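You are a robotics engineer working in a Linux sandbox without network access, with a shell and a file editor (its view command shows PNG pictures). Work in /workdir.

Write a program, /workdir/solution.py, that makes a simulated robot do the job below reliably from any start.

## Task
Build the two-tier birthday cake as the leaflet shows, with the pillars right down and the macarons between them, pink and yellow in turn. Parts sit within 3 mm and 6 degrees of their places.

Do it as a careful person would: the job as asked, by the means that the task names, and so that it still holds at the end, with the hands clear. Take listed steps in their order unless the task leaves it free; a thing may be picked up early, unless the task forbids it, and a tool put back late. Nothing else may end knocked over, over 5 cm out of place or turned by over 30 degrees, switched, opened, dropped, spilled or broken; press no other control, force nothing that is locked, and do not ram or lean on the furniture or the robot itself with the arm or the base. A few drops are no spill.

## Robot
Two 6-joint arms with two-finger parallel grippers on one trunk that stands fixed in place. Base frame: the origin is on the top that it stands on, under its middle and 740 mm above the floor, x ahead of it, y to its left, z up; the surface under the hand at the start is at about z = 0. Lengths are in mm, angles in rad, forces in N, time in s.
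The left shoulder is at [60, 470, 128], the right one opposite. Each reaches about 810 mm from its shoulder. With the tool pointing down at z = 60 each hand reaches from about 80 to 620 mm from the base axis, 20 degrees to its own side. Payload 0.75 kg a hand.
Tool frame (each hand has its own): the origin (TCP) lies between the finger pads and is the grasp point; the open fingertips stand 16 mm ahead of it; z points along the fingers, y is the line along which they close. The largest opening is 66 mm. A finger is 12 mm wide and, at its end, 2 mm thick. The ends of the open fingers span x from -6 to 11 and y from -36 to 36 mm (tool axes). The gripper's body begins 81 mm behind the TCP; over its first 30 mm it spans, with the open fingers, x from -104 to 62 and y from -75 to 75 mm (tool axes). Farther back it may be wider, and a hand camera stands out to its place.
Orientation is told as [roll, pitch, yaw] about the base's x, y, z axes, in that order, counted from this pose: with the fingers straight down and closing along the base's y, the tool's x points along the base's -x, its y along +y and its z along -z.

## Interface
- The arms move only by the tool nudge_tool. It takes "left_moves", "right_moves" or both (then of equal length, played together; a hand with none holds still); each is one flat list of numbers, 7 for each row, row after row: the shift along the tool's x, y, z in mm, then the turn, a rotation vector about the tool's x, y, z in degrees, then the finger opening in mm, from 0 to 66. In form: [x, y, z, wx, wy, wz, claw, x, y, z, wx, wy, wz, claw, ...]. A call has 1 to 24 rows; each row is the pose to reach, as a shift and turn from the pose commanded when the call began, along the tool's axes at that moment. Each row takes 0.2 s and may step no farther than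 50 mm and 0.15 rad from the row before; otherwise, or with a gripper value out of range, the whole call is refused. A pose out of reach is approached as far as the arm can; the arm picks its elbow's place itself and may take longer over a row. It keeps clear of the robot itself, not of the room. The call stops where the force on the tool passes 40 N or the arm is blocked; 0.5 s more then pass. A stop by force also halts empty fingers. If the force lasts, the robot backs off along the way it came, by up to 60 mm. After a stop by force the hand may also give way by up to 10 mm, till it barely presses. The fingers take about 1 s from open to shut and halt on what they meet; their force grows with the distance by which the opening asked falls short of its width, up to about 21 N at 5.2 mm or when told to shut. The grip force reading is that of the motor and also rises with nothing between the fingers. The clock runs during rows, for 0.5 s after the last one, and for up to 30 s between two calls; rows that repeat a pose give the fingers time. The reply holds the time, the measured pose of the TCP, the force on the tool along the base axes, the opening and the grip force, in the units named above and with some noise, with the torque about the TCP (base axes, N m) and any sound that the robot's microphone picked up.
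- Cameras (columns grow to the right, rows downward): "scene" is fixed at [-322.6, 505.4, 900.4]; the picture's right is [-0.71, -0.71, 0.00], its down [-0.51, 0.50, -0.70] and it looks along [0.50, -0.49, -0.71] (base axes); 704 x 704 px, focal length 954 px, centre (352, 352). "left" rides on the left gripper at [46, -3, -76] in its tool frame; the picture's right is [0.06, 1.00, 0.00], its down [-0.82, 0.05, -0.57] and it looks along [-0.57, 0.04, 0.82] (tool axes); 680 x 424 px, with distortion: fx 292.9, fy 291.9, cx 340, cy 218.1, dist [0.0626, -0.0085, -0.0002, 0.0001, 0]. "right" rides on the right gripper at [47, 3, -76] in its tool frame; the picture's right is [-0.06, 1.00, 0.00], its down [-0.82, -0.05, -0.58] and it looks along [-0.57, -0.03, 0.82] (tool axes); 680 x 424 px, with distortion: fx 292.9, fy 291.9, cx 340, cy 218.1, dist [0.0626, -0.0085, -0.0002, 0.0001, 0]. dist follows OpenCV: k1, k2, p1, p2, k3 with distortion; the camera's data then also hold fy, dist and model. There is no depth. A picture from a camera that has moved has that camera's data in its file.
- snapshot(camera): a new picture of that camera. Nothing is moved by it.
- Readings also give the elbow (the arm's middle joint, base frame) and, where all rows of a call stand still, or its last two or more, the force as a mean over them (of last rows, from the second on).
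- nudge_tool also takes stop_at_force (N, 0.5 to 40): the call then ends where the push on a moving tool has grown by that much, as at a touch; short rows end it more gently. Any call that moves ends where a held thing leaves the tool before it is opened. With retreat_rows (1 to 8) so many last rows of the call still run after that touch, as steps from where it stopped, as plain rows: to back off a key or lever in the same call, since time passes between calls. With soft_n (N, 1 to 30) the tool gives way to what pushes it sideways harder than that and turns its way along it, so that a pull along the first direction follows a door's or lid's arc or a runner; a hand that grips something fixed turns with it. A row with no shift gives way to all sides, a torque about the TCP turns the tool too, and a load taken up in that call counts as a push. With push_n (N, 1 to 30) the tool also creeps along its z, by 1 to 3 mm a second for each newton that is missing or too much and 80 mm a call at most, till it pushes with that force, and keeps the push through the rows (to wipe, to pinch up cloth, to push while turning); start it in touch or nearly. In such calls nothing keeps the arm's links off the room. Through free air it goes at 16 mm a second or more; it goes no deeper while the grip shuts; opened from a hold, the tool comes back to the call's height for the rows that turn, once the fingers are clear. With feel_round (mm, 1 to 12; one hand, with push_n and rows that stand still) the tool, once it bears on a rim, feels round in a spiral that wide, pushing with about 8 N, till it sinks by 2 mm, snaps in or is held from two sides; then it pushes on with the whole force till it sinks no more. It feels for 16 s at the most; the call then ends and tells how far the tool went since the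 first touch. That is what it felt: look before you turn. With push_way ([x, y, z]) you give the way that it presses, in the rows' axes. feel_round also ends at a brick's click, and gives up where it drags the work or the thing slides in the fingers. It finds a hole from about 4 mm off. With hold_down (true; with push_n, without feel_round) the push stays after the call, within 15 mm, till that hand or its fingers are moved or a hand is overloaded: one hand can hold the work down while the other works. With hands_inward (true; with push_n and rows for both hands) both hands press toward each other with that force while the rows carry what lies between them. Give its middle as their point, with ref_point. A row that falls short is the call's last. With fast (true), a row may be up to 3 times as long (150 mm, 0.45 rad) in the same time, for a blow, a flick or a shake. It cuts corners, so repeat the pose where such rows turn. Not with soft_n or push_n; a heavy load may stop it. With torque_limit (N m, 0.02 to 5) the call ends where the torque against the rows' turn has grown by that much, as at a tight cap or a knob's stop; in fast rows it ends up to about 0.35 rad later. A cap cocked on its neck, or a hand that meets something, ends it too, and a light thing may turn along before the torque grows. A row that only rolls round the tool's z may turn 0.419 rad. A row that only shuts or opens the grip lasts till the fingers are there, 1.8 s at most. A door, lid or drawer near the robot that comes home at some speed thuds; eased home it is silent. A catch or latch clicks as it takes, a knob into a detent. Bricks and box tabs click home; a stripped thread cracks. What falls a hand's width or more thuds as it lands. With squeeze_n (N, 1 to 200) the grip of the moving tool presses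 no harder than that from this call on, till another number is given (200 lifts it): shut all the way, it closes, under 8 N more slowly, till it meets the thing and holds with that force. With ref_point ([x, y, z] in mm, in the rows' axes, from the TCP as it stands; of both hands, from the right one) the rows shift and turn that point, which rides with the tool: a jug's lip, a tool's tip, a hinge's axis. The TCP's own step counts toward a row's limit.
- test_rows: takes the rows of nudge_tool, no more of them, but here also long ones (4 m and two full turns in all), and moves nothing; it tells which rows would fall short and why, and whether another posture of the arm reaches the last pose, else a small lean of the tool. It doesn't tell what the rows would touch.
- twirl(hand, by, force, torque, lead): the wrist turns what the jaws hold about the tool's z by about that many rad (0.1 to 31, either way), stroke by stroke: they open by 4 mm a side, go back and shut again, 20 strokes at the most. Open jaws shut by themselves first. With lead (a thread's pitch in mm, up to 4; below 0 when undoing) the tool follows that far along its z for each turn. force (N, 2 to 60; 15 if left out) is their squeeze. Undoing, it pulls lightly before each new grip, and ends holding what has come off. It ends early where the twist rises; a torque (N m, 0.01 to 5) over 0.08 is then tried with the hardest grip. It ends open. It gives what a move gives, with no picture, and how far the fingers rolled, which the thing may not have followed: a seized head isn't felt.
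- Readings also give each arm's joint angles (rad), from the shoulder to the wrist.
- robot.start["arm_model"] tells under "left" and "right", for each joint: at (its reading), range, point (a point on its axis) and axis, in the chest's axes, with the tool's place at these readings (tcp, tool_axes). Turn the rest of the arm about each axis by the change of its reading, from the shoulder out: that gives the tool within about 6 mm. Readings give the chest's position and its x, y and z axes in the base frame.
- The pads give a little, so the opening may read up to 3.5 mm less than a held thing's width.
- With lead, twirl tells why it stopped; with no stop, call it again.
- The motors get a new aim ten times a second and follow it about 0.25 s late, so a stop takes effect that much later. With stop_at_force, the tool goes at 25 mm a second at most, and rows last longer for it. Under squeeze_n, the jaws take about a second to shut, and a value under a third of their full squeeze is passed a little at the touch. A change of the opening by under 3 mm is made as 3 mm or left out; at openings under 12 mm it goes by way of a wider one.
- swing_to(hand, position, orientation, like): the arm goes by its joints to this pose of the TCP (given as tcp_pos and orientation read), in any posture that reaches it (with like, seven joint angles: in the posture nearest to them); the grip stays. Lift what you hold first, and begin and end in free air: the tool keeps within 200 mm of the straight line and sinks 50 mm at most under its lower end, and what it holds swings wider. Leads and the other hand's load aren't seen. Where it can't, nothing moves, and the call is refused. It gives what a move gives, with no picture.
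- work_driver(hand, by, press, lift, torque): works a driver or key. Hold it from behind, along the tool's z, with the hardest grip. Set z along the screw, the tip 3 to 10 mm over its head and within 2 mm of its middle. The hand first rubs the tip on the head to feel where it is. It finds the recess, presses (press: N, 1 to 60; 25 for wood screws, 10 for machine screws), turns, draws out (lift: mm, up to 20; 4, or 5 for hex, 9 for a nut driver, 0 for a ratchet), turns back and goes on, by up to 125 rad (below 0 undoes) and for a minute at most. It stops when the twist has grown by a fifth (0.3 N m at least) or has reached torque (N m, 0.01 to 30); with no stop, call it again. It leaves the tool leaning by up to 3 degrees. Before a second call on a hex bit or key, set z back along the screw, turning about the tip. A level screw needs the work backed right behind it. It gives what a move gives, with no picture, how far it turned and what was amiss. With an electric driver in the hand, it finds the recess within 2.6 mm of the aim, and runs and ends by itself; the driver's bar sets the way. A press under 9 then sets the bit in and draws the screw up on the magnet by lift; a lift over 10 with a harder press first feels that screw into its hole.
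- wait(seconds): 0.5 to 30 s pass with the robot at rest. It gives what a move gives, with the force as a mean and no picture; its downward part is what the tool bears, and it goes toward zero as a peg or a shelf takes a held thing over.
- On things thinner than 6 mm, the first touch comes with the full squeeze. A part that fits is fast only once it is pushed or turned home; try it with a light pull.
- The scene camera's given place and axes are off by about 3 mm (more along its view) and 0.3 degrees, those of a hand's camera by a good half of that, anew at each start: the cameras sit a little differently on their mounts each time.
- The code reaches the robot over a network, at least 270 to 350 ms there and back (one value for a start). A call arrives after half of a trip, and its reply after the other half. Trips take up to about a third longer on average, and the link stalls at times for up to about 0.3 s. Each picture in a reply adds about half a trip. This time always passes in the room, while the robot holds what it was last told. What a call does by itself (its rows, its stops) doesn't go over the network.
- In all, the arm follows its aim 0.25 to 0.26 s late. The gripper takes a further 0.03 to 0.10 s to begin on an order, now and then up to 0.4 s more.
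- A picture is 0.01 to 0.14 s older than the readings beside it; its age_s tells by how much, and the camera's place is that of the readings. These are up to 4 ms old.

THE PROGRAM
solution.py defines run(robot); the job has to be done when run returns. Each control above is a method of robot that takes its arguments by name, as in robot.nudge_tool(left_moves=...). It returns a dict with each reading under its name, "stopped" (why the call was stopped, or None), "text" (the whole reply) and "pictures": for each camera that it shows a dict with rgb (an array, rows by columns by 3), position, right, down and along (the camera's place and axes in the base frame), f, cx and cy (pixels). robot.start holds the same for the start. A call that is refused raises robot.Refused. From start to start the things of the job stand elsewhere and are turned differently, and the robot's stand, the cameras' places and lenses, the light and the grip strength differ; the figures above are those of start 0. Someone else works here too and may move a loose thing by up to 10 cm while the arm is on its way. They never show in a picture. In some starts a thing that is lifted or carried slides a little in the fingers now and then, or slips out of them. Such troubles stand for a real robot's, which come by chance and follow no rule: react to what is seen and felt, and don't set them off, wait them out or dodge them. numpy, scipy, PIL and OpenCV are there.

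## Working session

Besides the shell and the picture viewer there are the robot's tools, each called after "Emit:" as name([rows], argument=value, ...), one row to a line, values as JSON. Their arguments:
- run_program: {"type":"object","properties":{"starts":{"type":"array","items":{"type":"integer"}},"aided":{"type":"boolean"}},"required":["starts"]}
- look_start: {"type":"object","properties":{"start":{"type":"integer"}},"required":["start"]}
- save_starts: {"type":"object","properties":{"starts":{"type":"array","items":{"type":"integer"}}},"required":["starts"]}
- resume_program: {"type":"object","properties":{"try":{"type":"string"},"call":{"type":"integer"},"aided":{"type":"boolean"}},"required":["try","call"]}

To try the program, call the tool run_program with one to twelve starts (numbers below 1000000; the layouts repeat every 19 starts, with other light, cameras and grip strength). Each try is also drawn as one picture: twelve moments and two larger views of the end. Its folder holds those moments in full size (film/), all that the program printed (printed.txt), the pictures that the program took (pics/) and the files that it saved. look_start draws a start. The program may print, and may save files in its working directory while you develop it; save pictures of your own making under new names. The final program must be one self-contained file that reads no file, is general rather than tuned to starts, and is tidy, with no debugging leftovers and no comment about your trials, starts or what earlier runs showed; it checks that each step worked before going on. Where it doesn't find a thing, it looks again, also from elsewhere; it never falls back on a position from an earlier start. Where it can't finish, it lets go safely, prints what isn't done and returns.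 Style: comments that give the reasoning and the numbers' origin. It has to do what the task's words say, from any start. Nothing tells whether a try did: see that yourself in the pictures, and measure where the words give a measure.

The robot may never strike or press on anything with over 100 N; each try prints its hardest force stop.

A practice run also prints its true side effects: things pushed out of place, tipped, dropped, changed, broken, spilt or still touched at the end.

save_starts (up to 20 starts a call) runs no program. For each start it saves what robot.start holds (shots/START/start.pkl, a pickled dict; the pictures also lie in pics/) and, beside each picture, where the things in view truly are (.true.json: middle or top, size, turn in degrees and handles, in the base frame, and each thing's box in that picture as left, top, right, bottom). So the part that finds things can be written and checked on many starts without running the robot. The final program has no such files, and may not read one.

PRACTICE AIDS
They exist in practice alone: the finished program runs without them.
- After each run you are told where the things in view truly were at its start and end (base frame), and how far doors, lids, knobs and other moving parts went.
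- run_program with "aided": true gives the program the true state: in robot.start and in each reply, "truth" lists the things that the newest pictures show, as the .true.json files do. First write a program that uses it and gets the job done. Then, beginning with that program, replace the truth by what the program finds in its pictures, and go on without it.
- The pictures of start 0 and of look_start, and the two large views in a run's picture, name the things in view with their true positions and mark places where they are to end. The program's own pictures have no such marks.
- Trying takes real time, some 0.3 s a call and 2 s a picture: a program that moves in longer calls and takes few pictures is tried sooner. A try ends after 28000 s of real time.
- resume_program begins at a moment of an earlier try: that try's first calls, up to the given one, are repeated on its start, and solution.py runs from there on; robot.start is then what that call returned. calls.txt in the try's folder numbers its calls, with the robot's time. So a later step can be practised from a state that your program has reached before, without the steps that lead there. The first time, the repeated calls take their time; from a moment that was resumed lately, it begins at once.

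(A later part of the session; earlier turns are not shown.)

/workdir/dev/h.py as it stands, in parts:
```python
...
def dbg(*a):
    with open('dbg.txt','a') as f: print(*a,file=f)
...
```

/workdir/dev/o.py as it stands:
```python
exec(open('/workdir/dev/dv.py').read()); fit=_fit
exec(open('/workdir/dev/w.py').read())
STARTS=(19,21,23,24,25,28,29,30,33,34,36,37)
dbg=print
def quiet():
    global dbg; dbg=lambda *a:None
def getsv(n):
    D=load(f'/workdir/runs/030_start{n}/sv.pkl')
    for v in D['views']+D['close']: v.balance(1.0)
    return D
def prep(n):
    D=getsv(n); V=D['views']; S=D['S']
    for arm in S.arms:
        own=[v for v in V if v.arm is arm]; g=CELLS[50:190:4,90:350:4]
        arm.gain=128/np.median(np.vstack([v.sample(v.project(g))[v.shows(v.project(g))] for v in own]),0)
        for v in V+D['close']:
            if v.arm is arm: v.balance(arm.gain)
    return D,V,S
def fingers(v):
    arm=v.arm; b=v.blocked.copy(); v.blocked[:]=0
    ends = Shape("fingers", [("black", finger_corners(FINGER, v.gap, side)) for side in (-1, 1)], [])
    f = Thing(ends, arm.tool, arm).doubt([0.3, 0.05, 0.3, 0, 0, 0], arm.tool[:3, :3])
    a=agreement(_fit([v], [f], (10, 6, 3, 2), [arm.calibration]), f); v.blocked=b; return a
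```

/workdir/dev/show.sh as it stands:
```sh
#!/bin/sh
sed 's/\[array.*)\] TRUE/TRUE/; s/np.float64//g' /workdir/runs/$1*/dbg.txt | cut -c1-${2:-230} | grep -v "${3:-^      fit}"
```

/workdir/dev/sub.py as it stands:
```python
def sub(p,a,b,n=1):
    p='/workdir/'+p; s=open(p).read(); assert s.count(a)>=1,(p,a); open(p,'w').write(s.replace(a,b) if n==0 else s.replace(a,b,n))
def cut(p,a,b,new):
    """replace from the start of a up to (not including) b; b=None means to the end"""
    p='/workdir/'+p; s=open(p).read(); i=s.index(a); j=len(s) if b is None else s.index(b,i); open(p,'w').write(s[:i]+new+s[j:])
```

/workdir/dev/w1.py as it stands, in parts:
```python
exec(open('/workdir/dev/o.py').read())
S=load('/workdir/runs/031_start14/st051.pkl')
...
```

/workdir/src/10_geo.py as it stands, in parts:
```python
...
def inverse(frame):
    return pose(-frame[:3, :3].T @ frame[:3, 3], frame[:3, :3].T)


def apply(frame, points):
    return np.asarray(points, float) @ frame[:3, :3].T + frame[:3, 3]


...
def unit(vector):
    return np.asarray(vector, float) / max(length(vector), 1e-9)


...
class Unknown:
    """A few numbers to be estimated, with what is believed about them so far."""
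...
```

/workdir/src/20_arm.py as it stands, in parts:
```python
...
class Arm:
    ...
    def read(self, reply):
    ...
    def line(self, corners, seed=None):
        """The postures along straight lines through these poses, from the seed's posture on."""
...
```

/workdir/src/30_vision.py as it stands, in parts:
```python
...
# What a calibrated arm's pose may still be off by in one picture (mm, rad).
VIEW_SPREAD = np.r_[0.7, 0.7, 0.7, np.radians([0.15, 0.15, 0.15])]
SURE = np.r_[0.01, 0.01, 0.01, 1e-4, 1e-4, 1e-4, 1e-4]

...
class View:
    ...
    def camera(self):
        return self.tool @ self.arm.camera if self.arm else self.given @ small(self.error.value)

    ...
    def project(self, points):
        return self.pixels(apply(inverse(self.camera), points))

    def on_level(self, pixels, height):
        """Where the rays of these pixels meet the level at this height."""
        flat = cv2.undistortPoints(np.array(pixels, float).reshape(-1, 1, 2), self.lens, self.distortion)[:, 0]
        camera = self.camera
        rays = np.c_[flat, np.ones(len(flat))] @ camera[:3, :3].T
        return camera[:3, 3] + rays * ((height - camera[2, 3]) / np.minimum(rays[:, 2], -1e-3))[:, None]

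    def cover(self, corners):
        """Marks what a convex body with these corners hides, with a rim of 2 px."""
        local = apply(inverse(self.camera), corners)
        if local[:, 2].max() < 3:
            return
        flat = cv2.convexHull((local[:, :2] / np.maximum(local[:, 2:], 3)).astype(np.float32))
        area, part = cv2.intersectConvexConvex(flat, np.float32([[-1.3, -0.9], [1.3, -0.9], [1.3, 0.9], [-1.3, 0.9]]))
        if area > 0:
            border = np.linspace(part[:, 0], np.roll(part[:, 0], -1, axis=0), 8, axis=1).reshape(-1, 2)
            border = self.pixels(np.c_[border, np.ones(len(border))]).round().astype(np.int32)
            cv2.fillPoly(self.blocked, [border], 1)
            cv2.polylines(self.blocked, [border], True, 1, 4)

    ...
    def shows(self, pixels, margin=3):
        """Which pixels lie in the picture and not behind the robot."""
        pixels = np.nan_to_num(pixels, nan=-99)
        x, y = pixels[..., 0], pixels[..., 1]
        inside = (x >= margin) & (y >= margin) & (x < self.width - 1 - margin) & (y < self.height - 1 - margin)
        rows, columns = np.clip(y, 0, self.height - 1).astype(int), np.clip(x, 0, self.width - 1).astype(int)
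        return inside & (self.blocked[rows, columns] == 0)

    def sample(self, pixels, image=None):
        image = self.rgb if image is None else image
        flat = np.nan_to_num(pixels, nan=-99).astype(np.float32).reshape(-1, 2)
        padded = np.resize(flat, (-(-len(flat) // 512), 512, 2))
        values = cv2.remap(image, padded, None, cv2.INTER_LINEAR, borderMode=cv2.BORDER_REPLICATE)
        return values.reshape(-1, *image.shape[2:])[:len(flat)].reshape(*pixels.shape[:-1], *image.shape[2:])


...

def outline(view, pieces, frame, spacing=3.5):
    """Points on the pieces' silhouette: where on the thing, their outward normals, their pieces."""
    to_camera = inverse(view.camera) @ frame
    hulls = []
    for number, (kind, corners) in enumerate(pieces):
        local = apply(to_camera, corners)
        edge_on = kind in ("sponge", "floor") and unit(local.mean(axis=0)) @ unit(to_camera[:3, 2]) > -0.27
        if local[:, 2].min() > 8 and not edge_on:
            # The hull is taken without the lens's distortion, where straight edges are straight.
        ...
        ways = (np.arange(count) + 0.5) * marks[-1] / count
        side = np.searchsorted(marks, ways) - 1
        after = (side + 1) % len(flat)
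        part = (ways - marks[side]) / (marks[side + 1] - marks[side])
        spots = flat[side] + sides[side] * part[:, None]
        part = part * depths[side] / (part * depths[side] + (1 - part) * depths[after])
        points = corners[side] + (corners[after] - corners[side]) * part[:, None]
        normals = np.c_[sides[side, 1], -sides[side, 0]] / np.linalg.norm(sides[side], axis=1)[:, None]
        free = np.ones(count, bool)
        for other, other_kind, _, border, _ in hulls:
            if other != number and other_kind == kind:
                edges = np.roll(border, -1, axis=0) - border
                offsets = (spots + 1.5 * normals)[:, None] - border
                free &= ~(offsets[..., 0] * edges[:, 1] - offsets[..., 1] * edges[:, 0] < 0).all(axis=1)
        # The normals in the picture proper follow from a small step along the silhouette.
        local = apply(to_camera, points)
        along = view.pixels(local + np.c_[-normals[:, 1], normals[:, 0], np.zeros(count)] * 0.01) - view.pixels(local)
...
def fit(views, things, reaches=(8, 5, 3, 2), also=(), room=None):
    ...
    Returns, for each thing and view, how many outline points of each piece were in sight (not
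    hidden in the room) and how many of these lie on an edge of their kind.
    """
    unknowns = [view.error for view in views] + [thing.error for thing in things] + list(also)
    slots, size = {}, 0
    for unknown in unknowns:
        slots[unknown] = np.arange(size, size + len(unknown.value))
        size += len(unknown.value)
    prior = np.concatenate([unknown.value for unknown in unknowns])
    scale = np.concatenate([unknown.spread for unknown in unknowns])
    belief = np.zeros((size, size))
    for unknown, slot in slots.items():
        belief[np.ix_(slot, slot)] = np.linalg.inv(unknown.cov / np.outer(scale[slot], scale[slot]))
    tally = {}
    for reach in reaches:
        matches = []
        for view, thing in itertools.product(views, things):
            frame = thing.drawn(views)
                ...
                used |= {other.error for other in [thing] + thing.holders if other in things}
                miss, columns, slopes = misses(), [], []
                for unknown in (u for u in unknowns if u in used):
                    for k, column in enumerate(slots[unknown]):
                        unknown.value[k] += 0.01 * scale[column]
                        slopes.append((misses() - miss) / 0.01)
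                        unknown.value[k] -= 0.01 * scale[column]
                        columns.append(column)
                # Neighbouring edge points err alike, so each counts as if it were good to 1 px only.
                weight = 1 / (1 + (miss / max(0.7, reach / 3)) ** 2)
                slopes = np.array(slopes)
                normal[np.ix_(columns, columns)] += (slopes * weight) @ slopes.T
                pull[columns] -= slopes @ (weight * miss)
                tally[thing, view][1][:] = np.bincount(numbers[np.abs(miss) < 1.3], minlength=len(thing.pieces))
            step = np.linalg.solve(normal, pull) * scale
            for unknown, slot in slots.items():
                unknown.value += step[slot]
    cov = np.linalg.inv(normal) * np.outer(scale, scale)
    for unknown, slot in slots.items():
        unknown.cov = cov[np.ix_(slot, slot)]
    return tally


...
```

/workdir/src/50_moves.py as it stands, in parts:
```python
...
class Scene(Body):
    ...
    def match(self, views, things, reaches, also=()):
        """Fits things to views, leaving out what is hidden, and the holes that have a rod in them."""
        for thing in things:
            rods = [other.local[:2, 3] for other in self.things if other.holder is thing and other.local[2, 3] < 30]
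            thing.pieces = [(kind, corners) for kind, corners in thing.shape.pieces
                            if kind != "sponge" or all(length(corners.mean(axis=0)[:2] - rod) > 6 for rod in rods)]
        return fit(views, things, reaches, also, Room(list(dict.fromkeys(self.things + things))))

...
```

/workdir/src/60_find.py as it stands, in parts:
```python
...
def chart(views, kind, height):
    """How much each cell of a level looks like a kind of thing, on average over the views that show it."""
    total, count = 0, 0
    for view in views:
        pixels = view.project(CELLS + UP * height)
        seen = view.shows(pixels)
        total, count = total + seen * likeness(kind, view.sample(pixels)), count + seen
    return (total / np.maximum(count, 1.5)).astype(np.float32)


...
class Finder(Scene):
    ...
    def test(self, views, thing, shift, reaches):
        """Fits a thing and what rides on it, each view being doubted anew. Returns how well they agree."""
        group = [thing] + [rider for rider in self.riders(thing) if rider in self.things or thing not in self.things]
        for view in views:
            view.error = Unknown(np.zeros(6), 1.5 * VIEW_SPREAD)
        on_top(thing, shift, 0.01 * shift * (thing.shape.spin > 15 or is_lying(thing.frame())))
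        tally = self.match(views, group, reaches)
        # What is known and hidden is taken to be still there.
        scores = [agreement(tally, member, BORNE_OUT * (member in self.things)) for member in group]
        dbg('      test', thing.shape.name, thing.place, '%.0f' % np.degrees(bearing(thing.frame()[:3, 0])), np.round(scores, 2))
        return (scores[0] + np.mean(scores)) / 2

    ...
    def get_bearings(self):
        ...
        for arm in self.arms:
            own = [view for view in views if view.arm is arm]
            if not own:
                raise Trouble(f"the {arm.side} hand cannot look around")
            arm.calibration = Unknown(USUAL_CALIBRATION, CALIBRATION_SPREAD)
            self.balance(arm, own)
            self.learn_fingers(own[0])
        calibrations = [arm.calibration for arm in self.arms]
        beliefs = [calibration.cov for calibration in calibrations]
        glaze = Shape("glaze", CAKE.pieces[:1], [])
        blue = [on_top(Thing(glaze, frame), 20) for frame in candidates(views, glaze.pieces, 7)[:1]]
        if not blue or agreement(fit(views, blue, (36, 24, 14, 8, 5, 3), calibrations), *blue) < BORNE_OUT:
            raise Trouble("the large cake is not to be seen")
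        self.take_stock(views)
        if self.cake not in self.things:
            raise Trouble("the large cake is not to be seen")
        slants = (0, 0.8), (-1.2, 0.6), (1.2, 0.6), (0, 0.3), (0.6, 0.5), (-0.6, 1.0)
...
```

View /workdir/v/a.jpg

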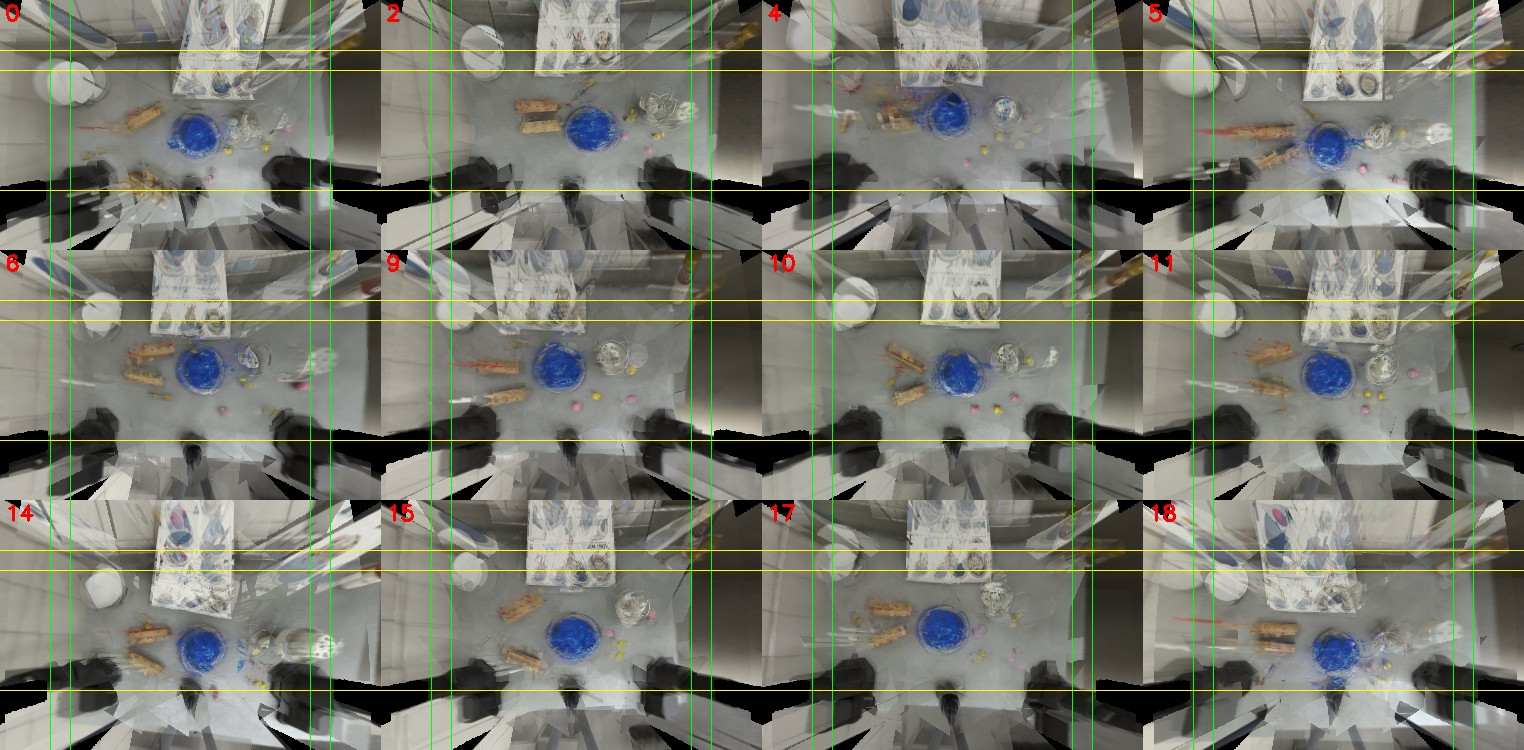

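```bash
cd /workdir; cat > dev/w2.py <<'E'
exec(open('/workdir/dev/o.py').read())
C=np.stack(np.meshgrid(np.arange(800,-100,-3.),np.arange(900,400,-3.),[0.0],indexing='ij'),-1)[:,:,0]
ims=[]
for n in STARTS:
    D,V,S=prep(n); st=[]
    row=[]
    for k in (3,4):
        v=V[k]; px=v.project(C); ok=v.shows(px); c=v.sample(px); c[~ok]=0
        im=(np.clip(c*1.2,0,255)).astype(np.uint8)[...,::-1].copy()
        for y in (600,700,800): cv2.line(im,(int((900-y)/3),0),(int((900-y)/3),20),(0,255,0),1);cv2.line(im,(int((900-y)/3),280),(int((900-y)/3),300),(0,255,0),1)
        cv2.putText(im,str(n%19),(5,20),0,.7,(0,0,255),2); row.append(im)
    ims.append(np.hstack(row))
cv2.imwrite('v/a.jpg',np.vstack([np.hstack(ims[k:k+4]) for k in (0,4,8)]),[1,90])
E
python3 dev/w2.py 2>&1 | grep -v Warn | tail -3
```

```text
(no output)
```

View /workdir/v/a.jpg

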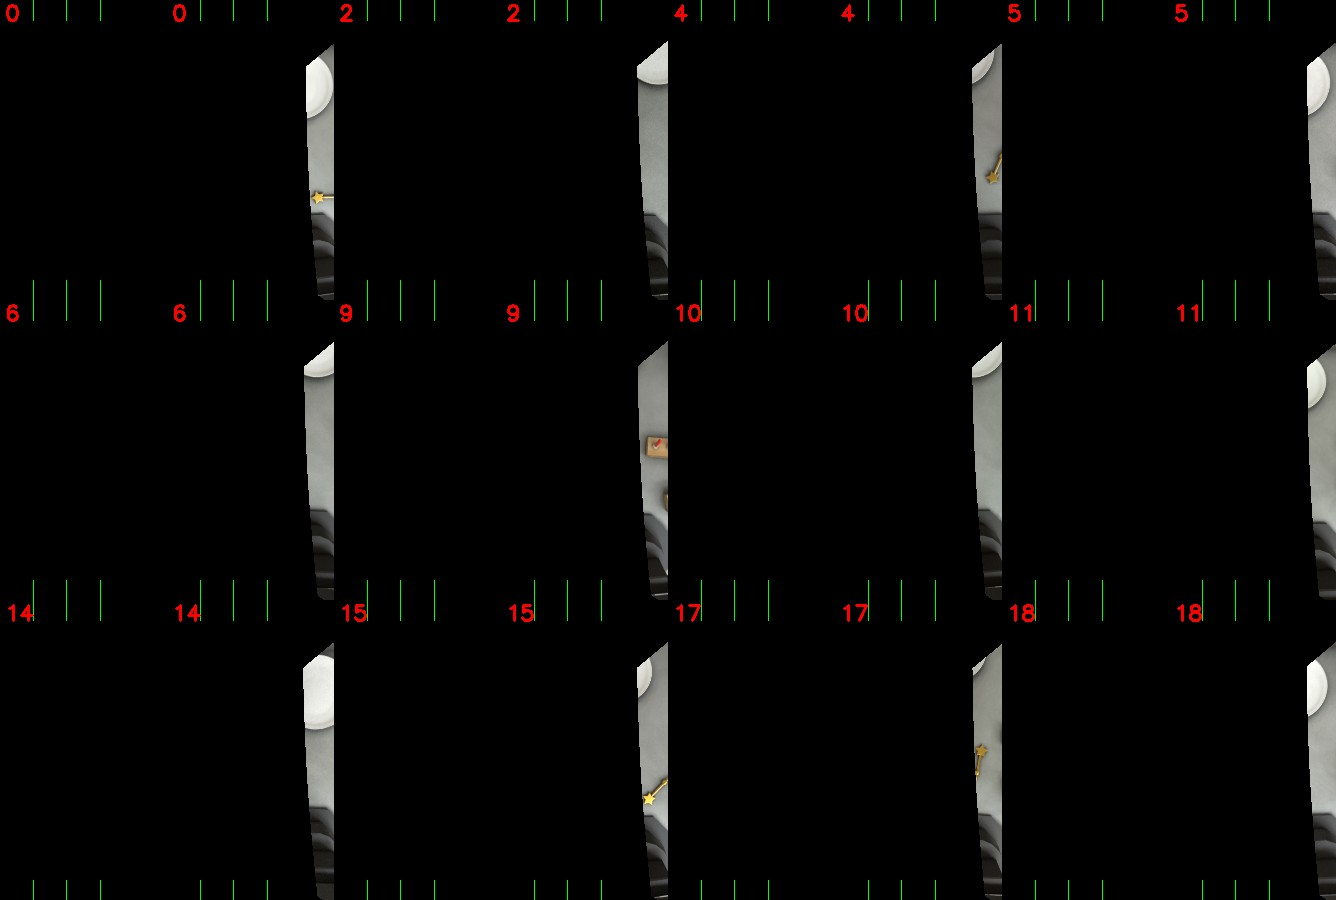

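```bash
cd /workdir; sed -i 's/for k in (3,4)/for k in (1,2)/' dev/w2.py; python3 dev/w2.py 2>&1 | grep -v Warn | tail -3
```

```text
(no output)
```

View /workdir/v/a.jpg

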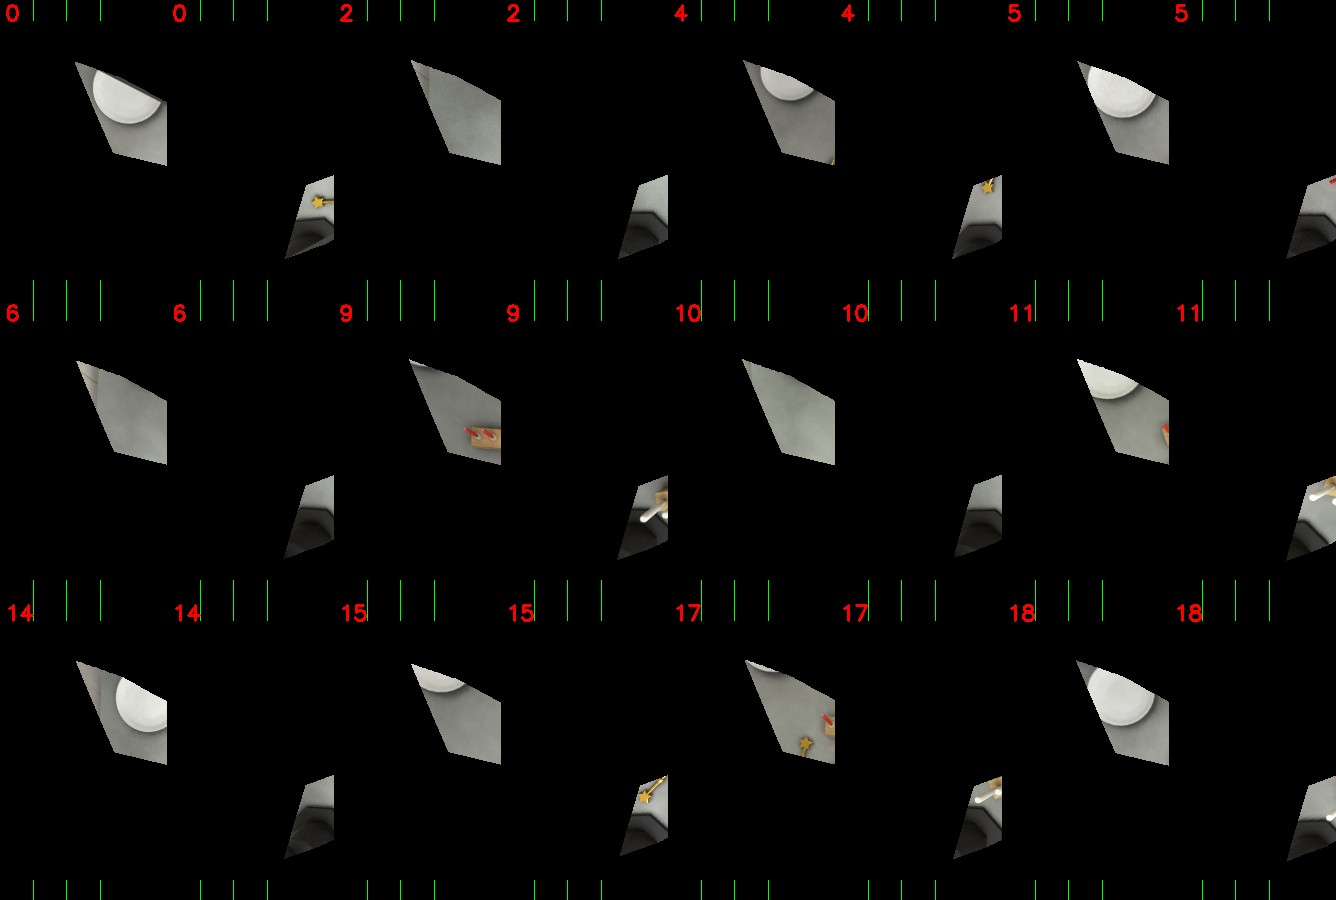

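```bash
cd /workdir
cat dev/dv.py; cat dev/w.py | head -70
```

```text
"""dev helpers: load src modules, draw overlays"""
import sys,os,glob,pickle,json
import numpy as np, cv2
np.set_printoptions(suppress=True,linewidth=200,precision=2)
for f in sorted(glob.glob('/workdir/src/*.py')): exec(compile(open(f).read(),f,'exec'))
exec(open('/workdir/dev/h.py').read()); SAVE_FITS=False
def overlay(view,things,views=None,sc=2,box=None):
    im=cv2.resize(np.clip(view.rgb,0,255).astype(np.uint8),None,fx=sc,fy=sc,interpolation=cv2.INTER_CUBIC)[...,::-1].copy()
    for t in things:
        fr=t.drawn(views or [view]); pts,nr,num=outline(view,t.pieces,fr)
        if not len(pts): continue
        px=view.project(apply(fr,pts)); e,g=seek_edges(view,px,nr,np.array([t.pieces[n][0] for n in num]),2)
        for p,q,ok in zip(px,e,g):
            cv2.circle(im,tuple(int(v) for v in np.round((p+.5)*sc-.5)),1,(0,255,0) if ok and np.linalg.norm(p-q)<1.3 else (0,0,255),-1)
    if view.blocked.any():
        cs,_=cv2.findContours(cv2.resize(view.blocked,None,fx=sc,fy=sc,interpolation=cv2.INTER_NEAREST),cv2.RETR_LIST,cv2.CHAIN_APPROX_SIMPLE); cv2.drawContours(im,cs,-1,(255,255,0),1)
    if box: im=im[int(box[1]*sc):int(box[3]*sc),int(box[0]*sc):int(box[2]*sc)]
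    return im
def sheet(ims,cols,out):
    H=max(i.shape[0] for i in ims);W=max(i.shape[1] for i in ims)
    rows=-(-len(ims)//cols); M=np.zeros((H*rows,W*cols,3),np.uint8)
    for k,i in enumerate(ims): M[k//cols*H:k//cols*H+i.shape[0],k%cols*W:k%cols*W+i.shape[1]]=i
    cv2.imwrite(out,M)
def measure(views,make,x0,sig,things,iters=6,also=(),reach=2):
    """fit shape numbers x (make(x) sets things' pieces) by alternating with pose fits: coordinate search on edge misses"""
    from scipy.optimize import least_squares
    x=np.array(x0,float)
    for it in range(iters):
        make(x); M=[]
        for v in views:
            for t in things:
                fr=t.frame([v]); pts,nr,num=outline(v,t.pieces,fr)
                if len(pts)<5: continue
                e,g=seek_edges(v,v.project(apply(fr,pts)),nr,np.array([t.pieces[n][0] for n in num]),reach)
                # each point follows its two nearest corners (segment) 
                W=[]
                for p,n in zip(pts[g],num[g]):
                    C=t.pieces[n][1]; D=C-p; d=np.linalg.norm(D,axis=1)+1e-9; U=D/d[:,None]; G=U@U.T; G=G+1e-6*(d[:,None]+d[None]); a,b=np.unravel_index(G.argmin(),G.shape); W.append((n,a,b,d[a]/(d[a]+d[b])))
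                if W: M.append((v,t,W,nr[g],e[g]))
        us=[v.error for v in views]+[t.error for t in things]; 
        u0=[u.value.copy() for u in us]
        def res(y):
            make(y[:len(x)]); out=[(y[:len(x)]-x0)/sig]
            for k,u in enumerate(us):
                u.value=y[len(x)+6*k:len(x)+6*k+6].copy(); out.append(u.value/(VIEW_SPREAD*3 if k<len(views) else things[k-len(views)].sp))
            for v,t,W,nr,e in M:
                off=np.r_[0,np.cumsum([len(p[1]) for p in t.pieces])]; C=np.vstack([p[1] for p in t.pieces]); W=np.array(W); n=W[:,0].astype(int)
                P=C[off[n]+W[:,1].astype(int)]*(1-W[:,3:])+C[off[n]+W[:,2].astype(int)]*W[:,3:]
                out.append(np.nan_to_num(((v.project(apply(t.frame([v]),P))-e)*nr).sum(1))/0.5)
            return np.concatenate(out)
        y0=np.r_[x,np.concatenate(u0)]
        sc=np.r_[sig,np.tile(VIEW_SPREAD,len(views)),np.concatenate([t.sp for t in things])]; y=y0
        for _ in range(2):
            r=res(y); J=np.array([(res(y+0.01*sc*e)-r)/.01 for e in np.eye(len(y))]).T; w=1/(1+(r/1.5)**2); w[:len(y)]=1
            y=y-sc*np.linalg.solve(J.T@(J*w[:,None]),J.T@(w*r))
        r=res(y); x=y[:len(x)]
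        if it==iters-1: print(it,x,'med %.2f'%(0.5*np.median(abs(r))),len(r))
    return x
def measure2(groups,make,x0,sig,iters=6,reach=2,room=None,vs=1):
    """groups: list of (views, things); shape numbers x shared"""
    x=np.array(x0,float); views=[v for g in groups for v in g[0]]; things=list({id(t):t for g in groups for t in g[1]}.values())
    for it in range(iters):
        make(x); M=[]
        for gv,gt in groups:
          for v in gv:
            for t in gt:
                fr=t.frame([v]); pts,nr,num=outline(v,t.pieces,fr)
                if room is not None and len(pts): ok=room.in_sight(v.camera[:3,3],apply(fr,pts),t); pts,nr,num=pts[ok],nr[ok],num[ok]
                if len(pts)<5: continue
                e,g=seek_edges(v,v.project(apply(fr,pts)),nr,np.array([t.pieces[n][0] for n in num]),reach if it>1 else 2*reach)
                W=[]
                for p,n in zip(pts[g],num[g]):
                    C=t.pieces[n][1]; D=C-p; d=np.linalg.norm(D,axis=1)+1e-9; U=D/d[:,None]; G=U@U.T; G=G+1e-6*(d[:,None]+d[None]); a,b=np.unravel_index(G.argmin(),G.shape); W.append((n,a,b,d[a]/(d[a]+d[b])))
                if W: M.append((v,t,W,nr[g],e[g]))
        us=[v.error for v in views]+[t.error for t in things]
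        u0=[u.value.copy() for u in us]
        def res(y):
            make(y[:len(x)]); out=[(y[:len(x)]-x0)/sig]
            for k,u in enumerate(us):
                u.value=y[len(x)+6*k:len(x)+6*k+6].copy(); out.append(u.value/(VIEW_SPREAD*vs if k<len(views) else things[k-len(views)].sp))
            for v,t,W,nr,e in M:
                off=np.r_[0,np.cumsum([len(p[1]) for p in t.pieces])]; C=np.vstack([p[1] for p in t.pieces]); W=np.array(W); n=W[:,0].astype(int)
                P=C[off[n]+W[:,1].astype(int)]*(1-W[:,3:])+C[off[n]+W[:,2].astype(int)]*W[:,3:]
                out.append(np.nan_to_num(((v.project(apply(t.frame([v]),P))-e)*nr).sum(1))/0.5)
            return np.concatenate(out)
        y=np.r_[x,np.concatenate(u0)]
        sc=np.r_[sig,np.tile(VIEW_SPREAD,len(views)),np.concatenate([t.sp for t in things])]
        for _ in range(2):
            r=res(y); J=np.array([(res(y+0.01*sc*e)-r)/.01 for e in np.eye(len(y))]).T; w=1/(1+(r/1.5)**2); w[:len(y)]=1
            y=y-sc*np.linalg.solve(J.T@(J*w[:,None]),J.T@(w*r))
        r=res(y); x=y[:len(x)]
        if it==iters-1: print(it,x,'med %.2f'%(0.5*np.median(abs(r))),len(r))
    return x
def cut(v,things,centre,w=180,h=260,sc=2,views=None):
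    c=v.project(np.array(centre,float)); x,y=int(np.clip(c[0]-w/2,0,v.width-w)),int(np.clip(c[1]-h/2,0,v.height-h))
    return overlay(v,things,views,sc=sc,box=(x,y,x+w,y+h))
# ---- dev: world from truth, calibration
def from_truth(S,T):
    fr=lambda t,z=0,per=2*np.pi: pose([*t['centre'][:2],z],about_z(wrap(np.radians(t['yaw']),per)))
    S.cake=Thing(CAKE,fr(T['large blue cake'][0],0,np.pi/2))
    S.tier=Thing(TIER,fr(T['small white cake'][0],50,np.pi/2)); S.riser=Thing(RISER,fr(T['small white cake'][0]))
    S.pillars=[Thing(PILLAR,fr(t,4)) for t in T['white cake pillar']]; S.candles=[Thing(CANDLE,fr(t,4)) for t in T['red candle']]
    S.blocks=[Thing(sh,pose([*np.mean([r.place for r in rods],0)[:2],0],rods[0].rough[:3,:3])) for sh,rods in((PILLAR_BLOCK,S.pillars),(CANDLE_BLOCK,S.candles))]
    for b,rods in zip(S.blocks,(S.pillars,S.candles)):
        for r in rods: r.put(r.frame(),b)
    S.macarons=[Thing(MACARONS[c],fr(t)) for c in MACARONS for t in T.get(c+' macaron',[])]
    S.things+=[S.cake,S.tier,S.riser,*S.pillars,*S.candles,*S.blocks,*S.macarons,Thing(LEAFLET,pose([S.cake.place[0]+185,0,0]))]
    if 'gold star topper' in T:
        t=T['gold star topper'][0]; A=about_z(np.radians(t['yaw']))@turn([np.radians(92),0,0]); S.star=Thing(STAR,pose(np.array(t['centre'])-A[:,2]*58,A)); S.things.append(S.star)
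def steps(S):
    hs=sorted(PILLAR_HOLES,key=lambda h:-length(apply(S.cake.frame(),h)-S.left.shoulder))
    out=[(S.pillars,S.cake,pose(h-UP*58)) for h in hs]
    for k in sorted(range(4),key=lambda k:-length(apply(S.cake.frame(),heading(k*np.pi/2)*72)-S.right.shoulder)):
        out.append(([m for m in S.macarons if m.shape is MACARONS[('yellow','pink')[k%2]]],S.cake,pose(heading(k*np.pi/2)*72+UP*70)))
    out.append(([S.tier],S.cake,pose(UP*122)))
    out.append(([S.star],S.tier,pose(STAR_HOLE-UP*22,about_z(np.pi/2))))
    out+=[(S.candles,S.tier,pose(CANDLE_HOLES[k]-UP*22)) for k in (0,3,1,2)]
    return out
def go(R,S,first,last):
    for n,(things,base,seat) in list(enumerate(steps(S)))[first:last]:
        dump(S,'st%02d.pkl'%n); dbg('=== STEP',n,'call',R.n,'t',R.t,'real %.0f'%(time.time()-T0))
        if base is S.tier and not getattr(S,'turned',0):
            S.turned=1; f=min(spun(TIER,S.tier.frame()),key=lambda f:-f[0,0]); S.tier.put(f,S.cake)
        S.fill([t for t in things if t.holder is not base],base,seat)
    dump(S,'st%02d.pkl'%last); dbg('=== END',last,'call',R.n,'t',R.t,'real %.0f'%(time.time()-T0))
def resume(R,path):
    S=load(path); S.robot=R
    shapes={s.name:s for s in [*globals().values(),*MACARONS.values()] if isinstance(s,Shape)}
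    for t in S.things:
        t.shape=shapes[t.shape.name]; t.pieces=t.shape.pieces
        if len(t.error.value)==6: t.rough=t.local; t.error=Unknown(np.zeros(7),SURE)
    for t in S.things:
        if t.shape in RODS and t.holder in (S.cake,S.tier):
            b=t.holder; b.pieces=[p for p in b.pieces if p[0]!='sponge' or length((p[1].mean(0)-t.local[:3,3])[:2])>5]
    return S
T0=time.time()
```

```bash
cd /workdir; python3 - <<'E'
import glob,re
for f in sorted(glob.glob('runs/031_*/dbg.txt')):
    L=[l for l in open(f) if re.match(r'   (miss|seated|lowered)|=== |!!!',l)]
    out=[]
    for a,b in zip(L,L[1:]):
        if b.startswith('   seated pillar') and a.startswith('   miss'):
            z=lambda l:re.search(r'TRUE \[[^,]*, [^,]*, ([^\]]*)\]',l).group(1)
            out.append(z(a)[:-2]+'>'+z(b)[:-2])
    print(f[9:16],out)
    # slips
    big=[l.strip()[:70] for l in open(f) if 'slip' in l and 'tries 0 0' not in l]
    print('    reacq',len(big),big[:2])
E
sed 's/np.float64//g' runs/031_start3/dbg.txt | grep -n "lowered" | awk '$3=="-0.5"' | head -30 | cut -c1-90
```

```text
start0/ ['67>67', '67>67', '67>67', '67>67', '67>67']
    reacq 11 ['slip [-6.92 -2.82 -0.2 ] [  9.05 -27.8    1.02] gap 14.8 tries 10 0.45', 'slip [-0.41  0.12 -0.26] [ 0.24  0.21 -0.2 ] gap 14.8 tries 10 0.45']
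start1/ ['67>67', '67>67', '67>67', '67>67', '67>67', '65>65', '65>65', '65>65', '65>65', '65>65', '66>65', '65>65']
    reacq 34 ['slip [0.87 0.33 0.17] [-0.74  2.1   0.3 ] gap 14.8 tries 10 0.45', 'slip [ 0.95 -4.03 -0.96] [11.57  2.91 -0.21] gap 14.7 tries 10 0.45']
start14 ['67>67']
    reacq 1 ['slip [ 0.22 -1.54 -0.08] [4.4  2.05 0.19] gap 14.6 tries 10 0.45']
start17 ['67>67', '65>66', '66>66', '65>66', '65>66', '66>66', '65>66', '66>66']
    reacq 44 ['slip [-1.29 -0.76  1.51] [-2.48  2.81  0.05] gap 14.5 tries 10 0.45', 'slip [ 0.11  0.32 -0.41] [-2.08  0.37  0.16] gap 14.5 tries 10 0.45']
start2/ ['67>67', '67>67', '66>67', '66>67', '66>67', '67>67', '65>67', '67>67', '66>67', '66>67', '67>67', '66>67']
    reacq 30 ['slip [ 2.18  0.28 -0.34] [-0.45  7.51  0.14] gap 14.4 tries 10 0.45', 'slip [-4.8  -0.14  0.12] [ 0.11 -7.7   0.16] gap 14.4 tries 10 0.45']
start3/ ['70>67', '65>65', '65>65', '65>65', '65>65']
    reacq 25 ['slip [-0.43  2.39 -3.57] [-14.81  18.84   1.32] gap 14.5 tries 10 0.45', 'slip [0.11 0.2  0.16] [-0.67 -0.22 -0.21] gap 14.5 tries 10 0.45']
start4/ ['67>67', '67>67', '67>67', '67>67', '67>67', '67>67', '67>67', '68>67', '67>67', '67>67', '67>67']
    reacq 17 ['slip [-0.76 -0.06  0.5 ] [-1.43  3.93  0.04] gap 14.5 tries 10 0.45', 'slip [-3.75 -1.88  0.29] [ 1.15 -2.18  0.19] gap 14.7 tries 10 0.45']
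start5/ ['67>67', '67>67', '67>67', '67>67', '67>67', '66>67', '67>67', '67>67']
    reacq 8 ['slip [ 0.15  0.15 -0.67] [-1.36 -1.42  0.2 ] gap 14.4 tries 10 0.45', 'slip [ 2.55 -1.07 -3.15] [ 4.97 15.46  0.84] gap 14.4 tries 10 0.45']
104:   lowered -0.5 [ 0.94 -0.52  0.34] [-1.3  1.4  3.8]
120:   lowered -0.5 [-0.42 -0.67  1.54] [0.2 2.1 1.4]
133:   lowered -0.5 [-0.56 -0.39  4.98] [-1.9  2.2  3.7]
146:   lowered -0.5 [-0.46  0.06  4.  ] [-3.8  2.7  4.6]
159:   lowered -0.5 [-0.02  0.12  4.2 ] [-6.7  7.4  6.4]
172:   lowered -0.5 [-0.26 -0.27  4.28] [-7.2  8.8  7.7]
227:   lowered -0.5 [0.04 0.6  6.79] [-0.5  3.5  2.8]
237:   lowered -0.5 [0.09 0.82 6.76] [-1.4  5.2  6.8]
247:   lowered -0.5 [0.15 0.15 5.93] [0.8 2.6 7. ]
274:   lowered -0.5 [-0.04 -0.75  2.75] [-1.3  1.6  4.7]
287:   lowered -0.5 [0.98 0.22 4.43] [-2.   1.1  6. ]
303:   lowered -0.5 [ 0.5  -0.39  4.6 ] [-1.2  3.2  5.8]
319:   lowered -0.5 [ 0.5  -0.09  3.9 ] [1.1 1.6 5.2]
335:   lowered -0.5 [ 0.39 -0.24  4.97] [-2.7  3.8  5.6]
394:   lowered -0.5 [ 0.6  -0.44  2.37] [0.2 0.  6.7]
410:   lowered -0.5 [ 0.78 -0.47  4.19] [-1.7  0.6  7.2]
426:   lowered -0.5 [ 0.72 -0.65  7.73] [-0.4  4.5  9.1]
436:   lowered -0.5 [ 0.76 -0.91  7.81] [-2.7  5.1 10.9]
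502:   lowered -0.5 [ 1.02 -0.34  4.74] [-1.1  5.2  5.1]
518:   lowered -0.5 [ 0.33 -0.37  6.06] [-0.7  3.2  5.9]
531:   lowered -0.5 [ 1.14 -0.81  7.2 ] [-2.1  5.4 10.8]
538:   lowered -0.5 [1.91 0.1  9.22] [-5.9  9.4 14.9]
591:   lowered -0.5 [1.23 0.21 2.26] [-1.4  3.7  5.5]
615:   lowered -0.5 [ 1.09 -0.03 -0.06] [-0.1  1.2  0.1]
639:   lowered -0.5 [ 0.51 -1.03  6.9 ] [-4.2  5.6  9.4]
652:   lowered -0.5 [0.84 0.2  7.09] [-2.3  7.6 10.1]
662:   lowered -0.5 [ 0.91 -0.27 12.07] [-1.7  8.3 13.2]
672:   lowered -0.5 [ 0.81  0.33 11.65] [-2.5 11.2 15.6]
830:   lowered -0.5 [-0.21 -1.42  8.68] [-4.7  7.3 12.4]
840:   lowered -0.5 [ 0.19 -0.94  7.48] [-1.7  6.9  8.3]
```

```bash
cd /workdir; sed -n 280,300p src/30_vision.py
```

```text
    scale = np.concatenate([unknown.spread for unknown in unknowns])
    belief = np.zeros((size, size))
    for unknown, slot in slots.items():
        belief[np.ix_(slot, slot)] = np.linalg.inv(unknown.cov / np.outer(scale[slot], scale[slot]))
    tally = {}
    for reach in reaches:
        matches = []
        for view, thing in itertools.product(views, things):
            frame = thing.drawn(views)
            points, normals, numbers = outline(view, thing.pieces, frame)
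            if room and len(points):
                open_to_view = room.in_sight(view.camera[:3, 3], apply(frame, points), thing)
                points, normals, numbers = points[open_to_view], normals[open_to_view], numbers[open_to_view]
            count = len(thing.pieces)
            tally[thing, view] = np.bincount(numbers, minlength=count), np.zeros(count, int)
            if len(points):
                kinds = np.array([thing.pieces[number][0] for number in numbers])
                edges, good = seek_edges(view, view.project(apply(frame, points)), normals, kinds, reach)
                if good.sum() >= 5:
                    matches.append((view, thing, points[good], normals[good], edges[good], numbers[good]))
        for _ in range(2):
```

```bash
cd /workdir; cp -r src dev/src_031; python3 - <<'E'
exec(open('dev/sub.py').read())
V='src/30_vision.py'
sub(V,'''VIEW_SPREAD = np.r_[0.7, 0.7, 0.7, np.radians([0.15, 0.15, 0.15])]
''','''VIEW_SPREAD = np.r_[1.0, 1.0, 1.0, np.radians([0.2, 0.2, 0.2])]
FATTER = 0.7      # px by which blur and shading may move all of a piece's edges outward or inward
''')
cut(V,'    def on_level(','    def cover(','')
cut(V,'def outline(','        free = np.ones(count, bool)','''def ahead_of(corners, depths, near=5.0):
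    """The corners of what is left of a convex body in front of a camera."""
    ahead = depths > near
    behind, front = corners[~ahead], corners[ahead]
    pairs = np.argsort(cdist(behind, front), axis=1)[:, :3]
    parts = (near - depths[~ahead, None]) / (depths[ahead][pairs] - depths[~ahead, None])
    return np.vstack([front, (behind[:, None] + parts[..., None] * (front[pairs] - behind[:, None])).reshape(-1, 3)])


def outline(view, pieces, frame, spacing=3.5):
    """Points on the pieces' silhouette: where on the thing, their outward normals, their pieces."""
    to_camera = inverse(view.camera) @ frame
    hulls = []
    for number, (kind, corners) in enumerate(pieces):
        local = apply(to_camera, corners)
        edge_on = kind in ("sponge", "floor") and unit(local.mean(axis=0)) @ unit(to_camera[:3, 2]) > -0.27
        if local[:, 2].max() > 20 and not edge_on:
            # The hull is taken without the lens's distortion, where straight edges are straight.
            corners = ahead_of(corners, local[:, 2])
            local = apply(to_camera, corners)
            flat = (local[:, :2] / local[:, 2:] * view.lens[0, 0]).astype(np.float32)
            order = cv2.convexHull(flat, returnPoints=False)[:, 0]
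            hulls.append((number, kind, corners[order], flat[order], local[order, 2]))
    found = []
    for number, kind, corners, flat, depths in hulls:
        sides = np.roll(flat, -1, axis=0) - flat + 1e-6
        # The points are spread evenly over those parts of the hull's sides that lie in the picture.
        crossings = (np.array([[[-1]], [[1]]]) * view.lens[:2, 2] - flat) / sides
        enter = np.clip(crossings.min(axis=0).max(axis=1), 0, 1)
        leave = np.clip(crossings.max(axis=0).min(axis=1), enter, 1)
        marks = np.r_[0, np.cumsum(np.linalg.norm(sides, axis=1) * (leave - enter))]
        if marks[-1] < 2:
            continue
        count = int(np.clip(marks[-1] / spacing, 16, 160))
        ways = (np.arange(count) + 0.5) * marks[-1] / count
        side = np.searchsorted(marks, ways) - 1
        after = (side + 1) % len(flat)
        part = enter[side] + (ways - marks[side]) / np.linalg.norm(sides[side], axis=1)
        spots = flat[side] + sides[side] * part[:, None]
        part = part * depths[side] / (part * depths[side] + (1 - part) * depths[after])
        points = corners[side] + (corners[after] - corners[side]) * part[:, None]
        normals = np.c_[sides[side, 1], -sides[side, 0]] / np.linalg.norm(sides[side], axis=1)[:, None]
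''')
sub(V,'''    prior = np.concatenate([unknown.value for unknown in unknowns])
    scale''','''    # A view's error starts from its last value, but is expected to be nil; else it would creep.
    prior = np.concatenate([unknown.value * (k >= len(views)) for k, unknown in enumerate(unknowns)])
    scale''')
cut(V,'                # Neighbouring edge points','            step = np.linalg.solve','''                # Neighbouring edge points err alike, so each counts as if it were good to 1 px only.
                # What all the points of a piece miss in common is put down to its looking fatter.
                slopes, member, rest = np.array(slopes), numbers == np.arange(len(thing.pieces))[:, None], miss
                for _ in range(2):
                    weight = 1 / (1 + (rest / max(0.7, reach / 3)) ** 2)
                    common = member * weight / ((member @ weight)[:, None] + FATTER ** -2)
                    rest = miss - (common @ miss)[numbers]
                normal[np.ix_(columns, columns)] += (slopes * weight) @ (slopes - (slopes @ common.T)[:, numbers]).T
                pull[columns] -= slopes @ (weight * rest)
                tally[thing, view][1][:] = member @ (np.abs(rest) < 1.2) * 1
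''')
sub(V,"member @ (np.abs(rest) < 1.2) * 1","np.sum(member & (np.abs(rest) < 1.2), axis=1)")
sub(V,'''    for unknown, slot in slots.items():
        unknown.cov = cov[np.ix_(slot, slot)]
''','''    for unknown in unknowns[len(views):]:
        unknown.cov = cov[np.ix_(slots[unknown], slots[unknown])]
''')
F='src/60_find.py'
sub(F,"            view.error = Unknown(np.zeros(6), 1.5 * VIEW_SPREAD)\n","            view.error.value[:] = 0\n")
sub(F,"Fits a thing and what rides on it, each view being doubted anew.","Fits a thing and what rides on it, whatever earlier tests did to the views.")
sub(F,'''        for view in views:
            view.error = Unknown(np.zeros(6), VIEW_SPREAD)
        for calibration''','''        for calibration''')
E
cat dev/f7.py; time python3 dev/f7.py 2>&1 | cut -c1-250
```

```text
exec(open("/workdir/dev/o.py").read())
if len(sys.argv)!=2: quiet()
NM={'pillar':'white cake pillar','candle':'red candle','star':'gold star topper','top tier':'small white cake','large cake':'large blue cake'}
for n in [int(a) for a in sys.argv[1:]] or STARTS:
    D=getsv(n); T=D['truth']; t0=time.time(); old=D['S']
    class R: start=D['start']
    S=Finder(R); S.left,S.right=S.arms=old.arms
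    def close():
        for v in D['close']: v.balance(v.arm.gain)
        return D['close']
    S.survey=lambda:list(D['views']); S.circle=lambda *a:close()
    S.get_bearings(); out=[]; sh=S.cake.place[:2]-T['large blue cake'][0]['centre'][:2]
    for t in S.stock:
        if t not in S.things: out.append(t.shape.name+' LOST'); continue
        tt=T.get(NM.get(t.shape.name,t.shape.name))
        if t.shape is LEAFLET: out.append('leaflet %s'%np.round(t.place[:2]))
        if not tt or (t.holder and t.shape in RODS and not is_lying(t.frame())): continue
        c=apply(t.frame(),[0,0,getattr(t.shape,'long',0)/2]); u=min(tt,key=lambda u:length(u['centre'][:2]-c[:2]))
        out.append('%s%s%s'%(t.shape.name[:3],np.round(c[:2]-u['centre'][:2]-sh).astype(int),'' if t.shape.spin<20 else '%.0fd'%wrap(np.degrees(bearing(t.frame()[:3,0]))-u['yaw'],t.shape.spin)))
    print(n,'%.0fs'%(time.time()-t0),'shift',sh,' '.join(out),flush=True)
    if os.environ.get('SHOW'):
        t=S.stock[int(os.environ['SHOW'])]; V=D['views']+D['close']; S.test(V,t,3,(8,4,2)); ims=[]
        for v in V:
            if v.shows(v.project(t.place+UP*10)): ims.append(cut(v,[t],apply(t.frame(),[0,0,getattr(t.shape,'long',20)/2]),70,70,4))
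        sheet(ims,6,'/workdir/v/a.jpg')
19 40s shift [ 0.39 -1.51] lar[0 0]-0d leaflet [ 461. -138.] top[-2  0]-0d can[1 0]-0d pil[1 1]-1d sta[2 1]-0d pin[-1  1] yel[-1  0] pin[-3  0] yel[-2  0]
21 37s shift [1.44 0.12] lar[0 0]-0d leaflet [571. -26.] top[-1  0]0d can[-1  0]0d pil[0 0]-0d sta[1 0]-1d pin[-1  0] yel[-1 -1] pin[-2  0] yel[-2  0]
23 40s shift [-1.66 -1.5 ] lar[0 0]-0d leaflet [532.   8.] top[-3 -1]-0d pil[2 1]-1d sta[5 3]-0d pin[-3 -3] yel[-3  0] pin[-1  2] yel[-2  2]
24 35s shift [-2.02 -1.95] lar[0 0]-0d leaflet [451. -53.] top[-1 -1]-1d can[1 1]-0d pil[1 1]0d sta[1 0]0d pin[-1  0] yel[  50 -209] pin[-2  0] yel[-1 -1]
25 32s shift [4.14 4.61] lar[0 0]1d leaflet [535.  27.] top[ 3 -1]1d can[-4  1]1d pil[-4  0]1d sta[-3 -2]1d pin[ 1 -3] yel[ 2 -2] pin[ 5 -2] yel[ 3 -3]
28 28s shift [ 3.19 -0.65] lar[0 0]0d leaflet [542. 150.] top[0 0]0d can[-1  0]0d pil[-1  0]0d sta[1 0]0d pin[0 0] yel[-1 -1] pin[0 0] yel[ 0 -1]
29 35s shift [-4.15  0.87] lar[0 0]0d leaflet [550. -40.] top[-1  0]0d can[-2  0]-0d pil[-2 -1]0d sta[-1  0]0d pin[-1 -1] yel[-1  0] pin[-1 -1] yel[ 0 -1]
30 37s shift [10.51 -6.35] lar[0 0]-1d leaflet [502. -91.] top[-6  0]-1d pil[4 2]-1d sta[4 3]-1d pin[-9  0] yel[-5  1] pin[-3  3] yel[-5  2]
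33 36s shift [1.05 3.8 ] lar[0 0]1d leaflet [387.  34.] top[5 0]2d can[-6  1]1d pil[-5 -1]1d sta[-6  4]1d pin[ 1 -4] yel[3 0] pin[ 5 -2] yel[ 4 -3]
34 32s shift [ 6.1  -0.95] lar[0 0]-0d leaflet [519.  -0.] top[-1  0]0d can[-1  0]-0d pil[-1  0]0d sta[-1  1]0d pin[-2  0] yel[-1  0] pin[-2  0] yel[-1  0]
36 34s shift [7.74 0.09] lar[0 0]0d leaflet [569.  32.] top[ 2 -1]1d can[-2  0]0d pil[-2  0]0d sta[-3  1]-0d pin[ 0 -1] yel[ 2 -1] pin[ 2 -2] yel[ 1 -1]
37 42s shift [7.09 0.02] lar[0 0]1d leaflet [408. 103.] top[ 2 -1]0d can[-2  2]0d pil[-3  1]0d sta[-4  0]-0d pin[ 2 -1] yel[ 1 -2] pin[ 0 -1] yel[ 1 -2]
real	7m10.768s
user	7m37.798s
sys	0m1.210s
```

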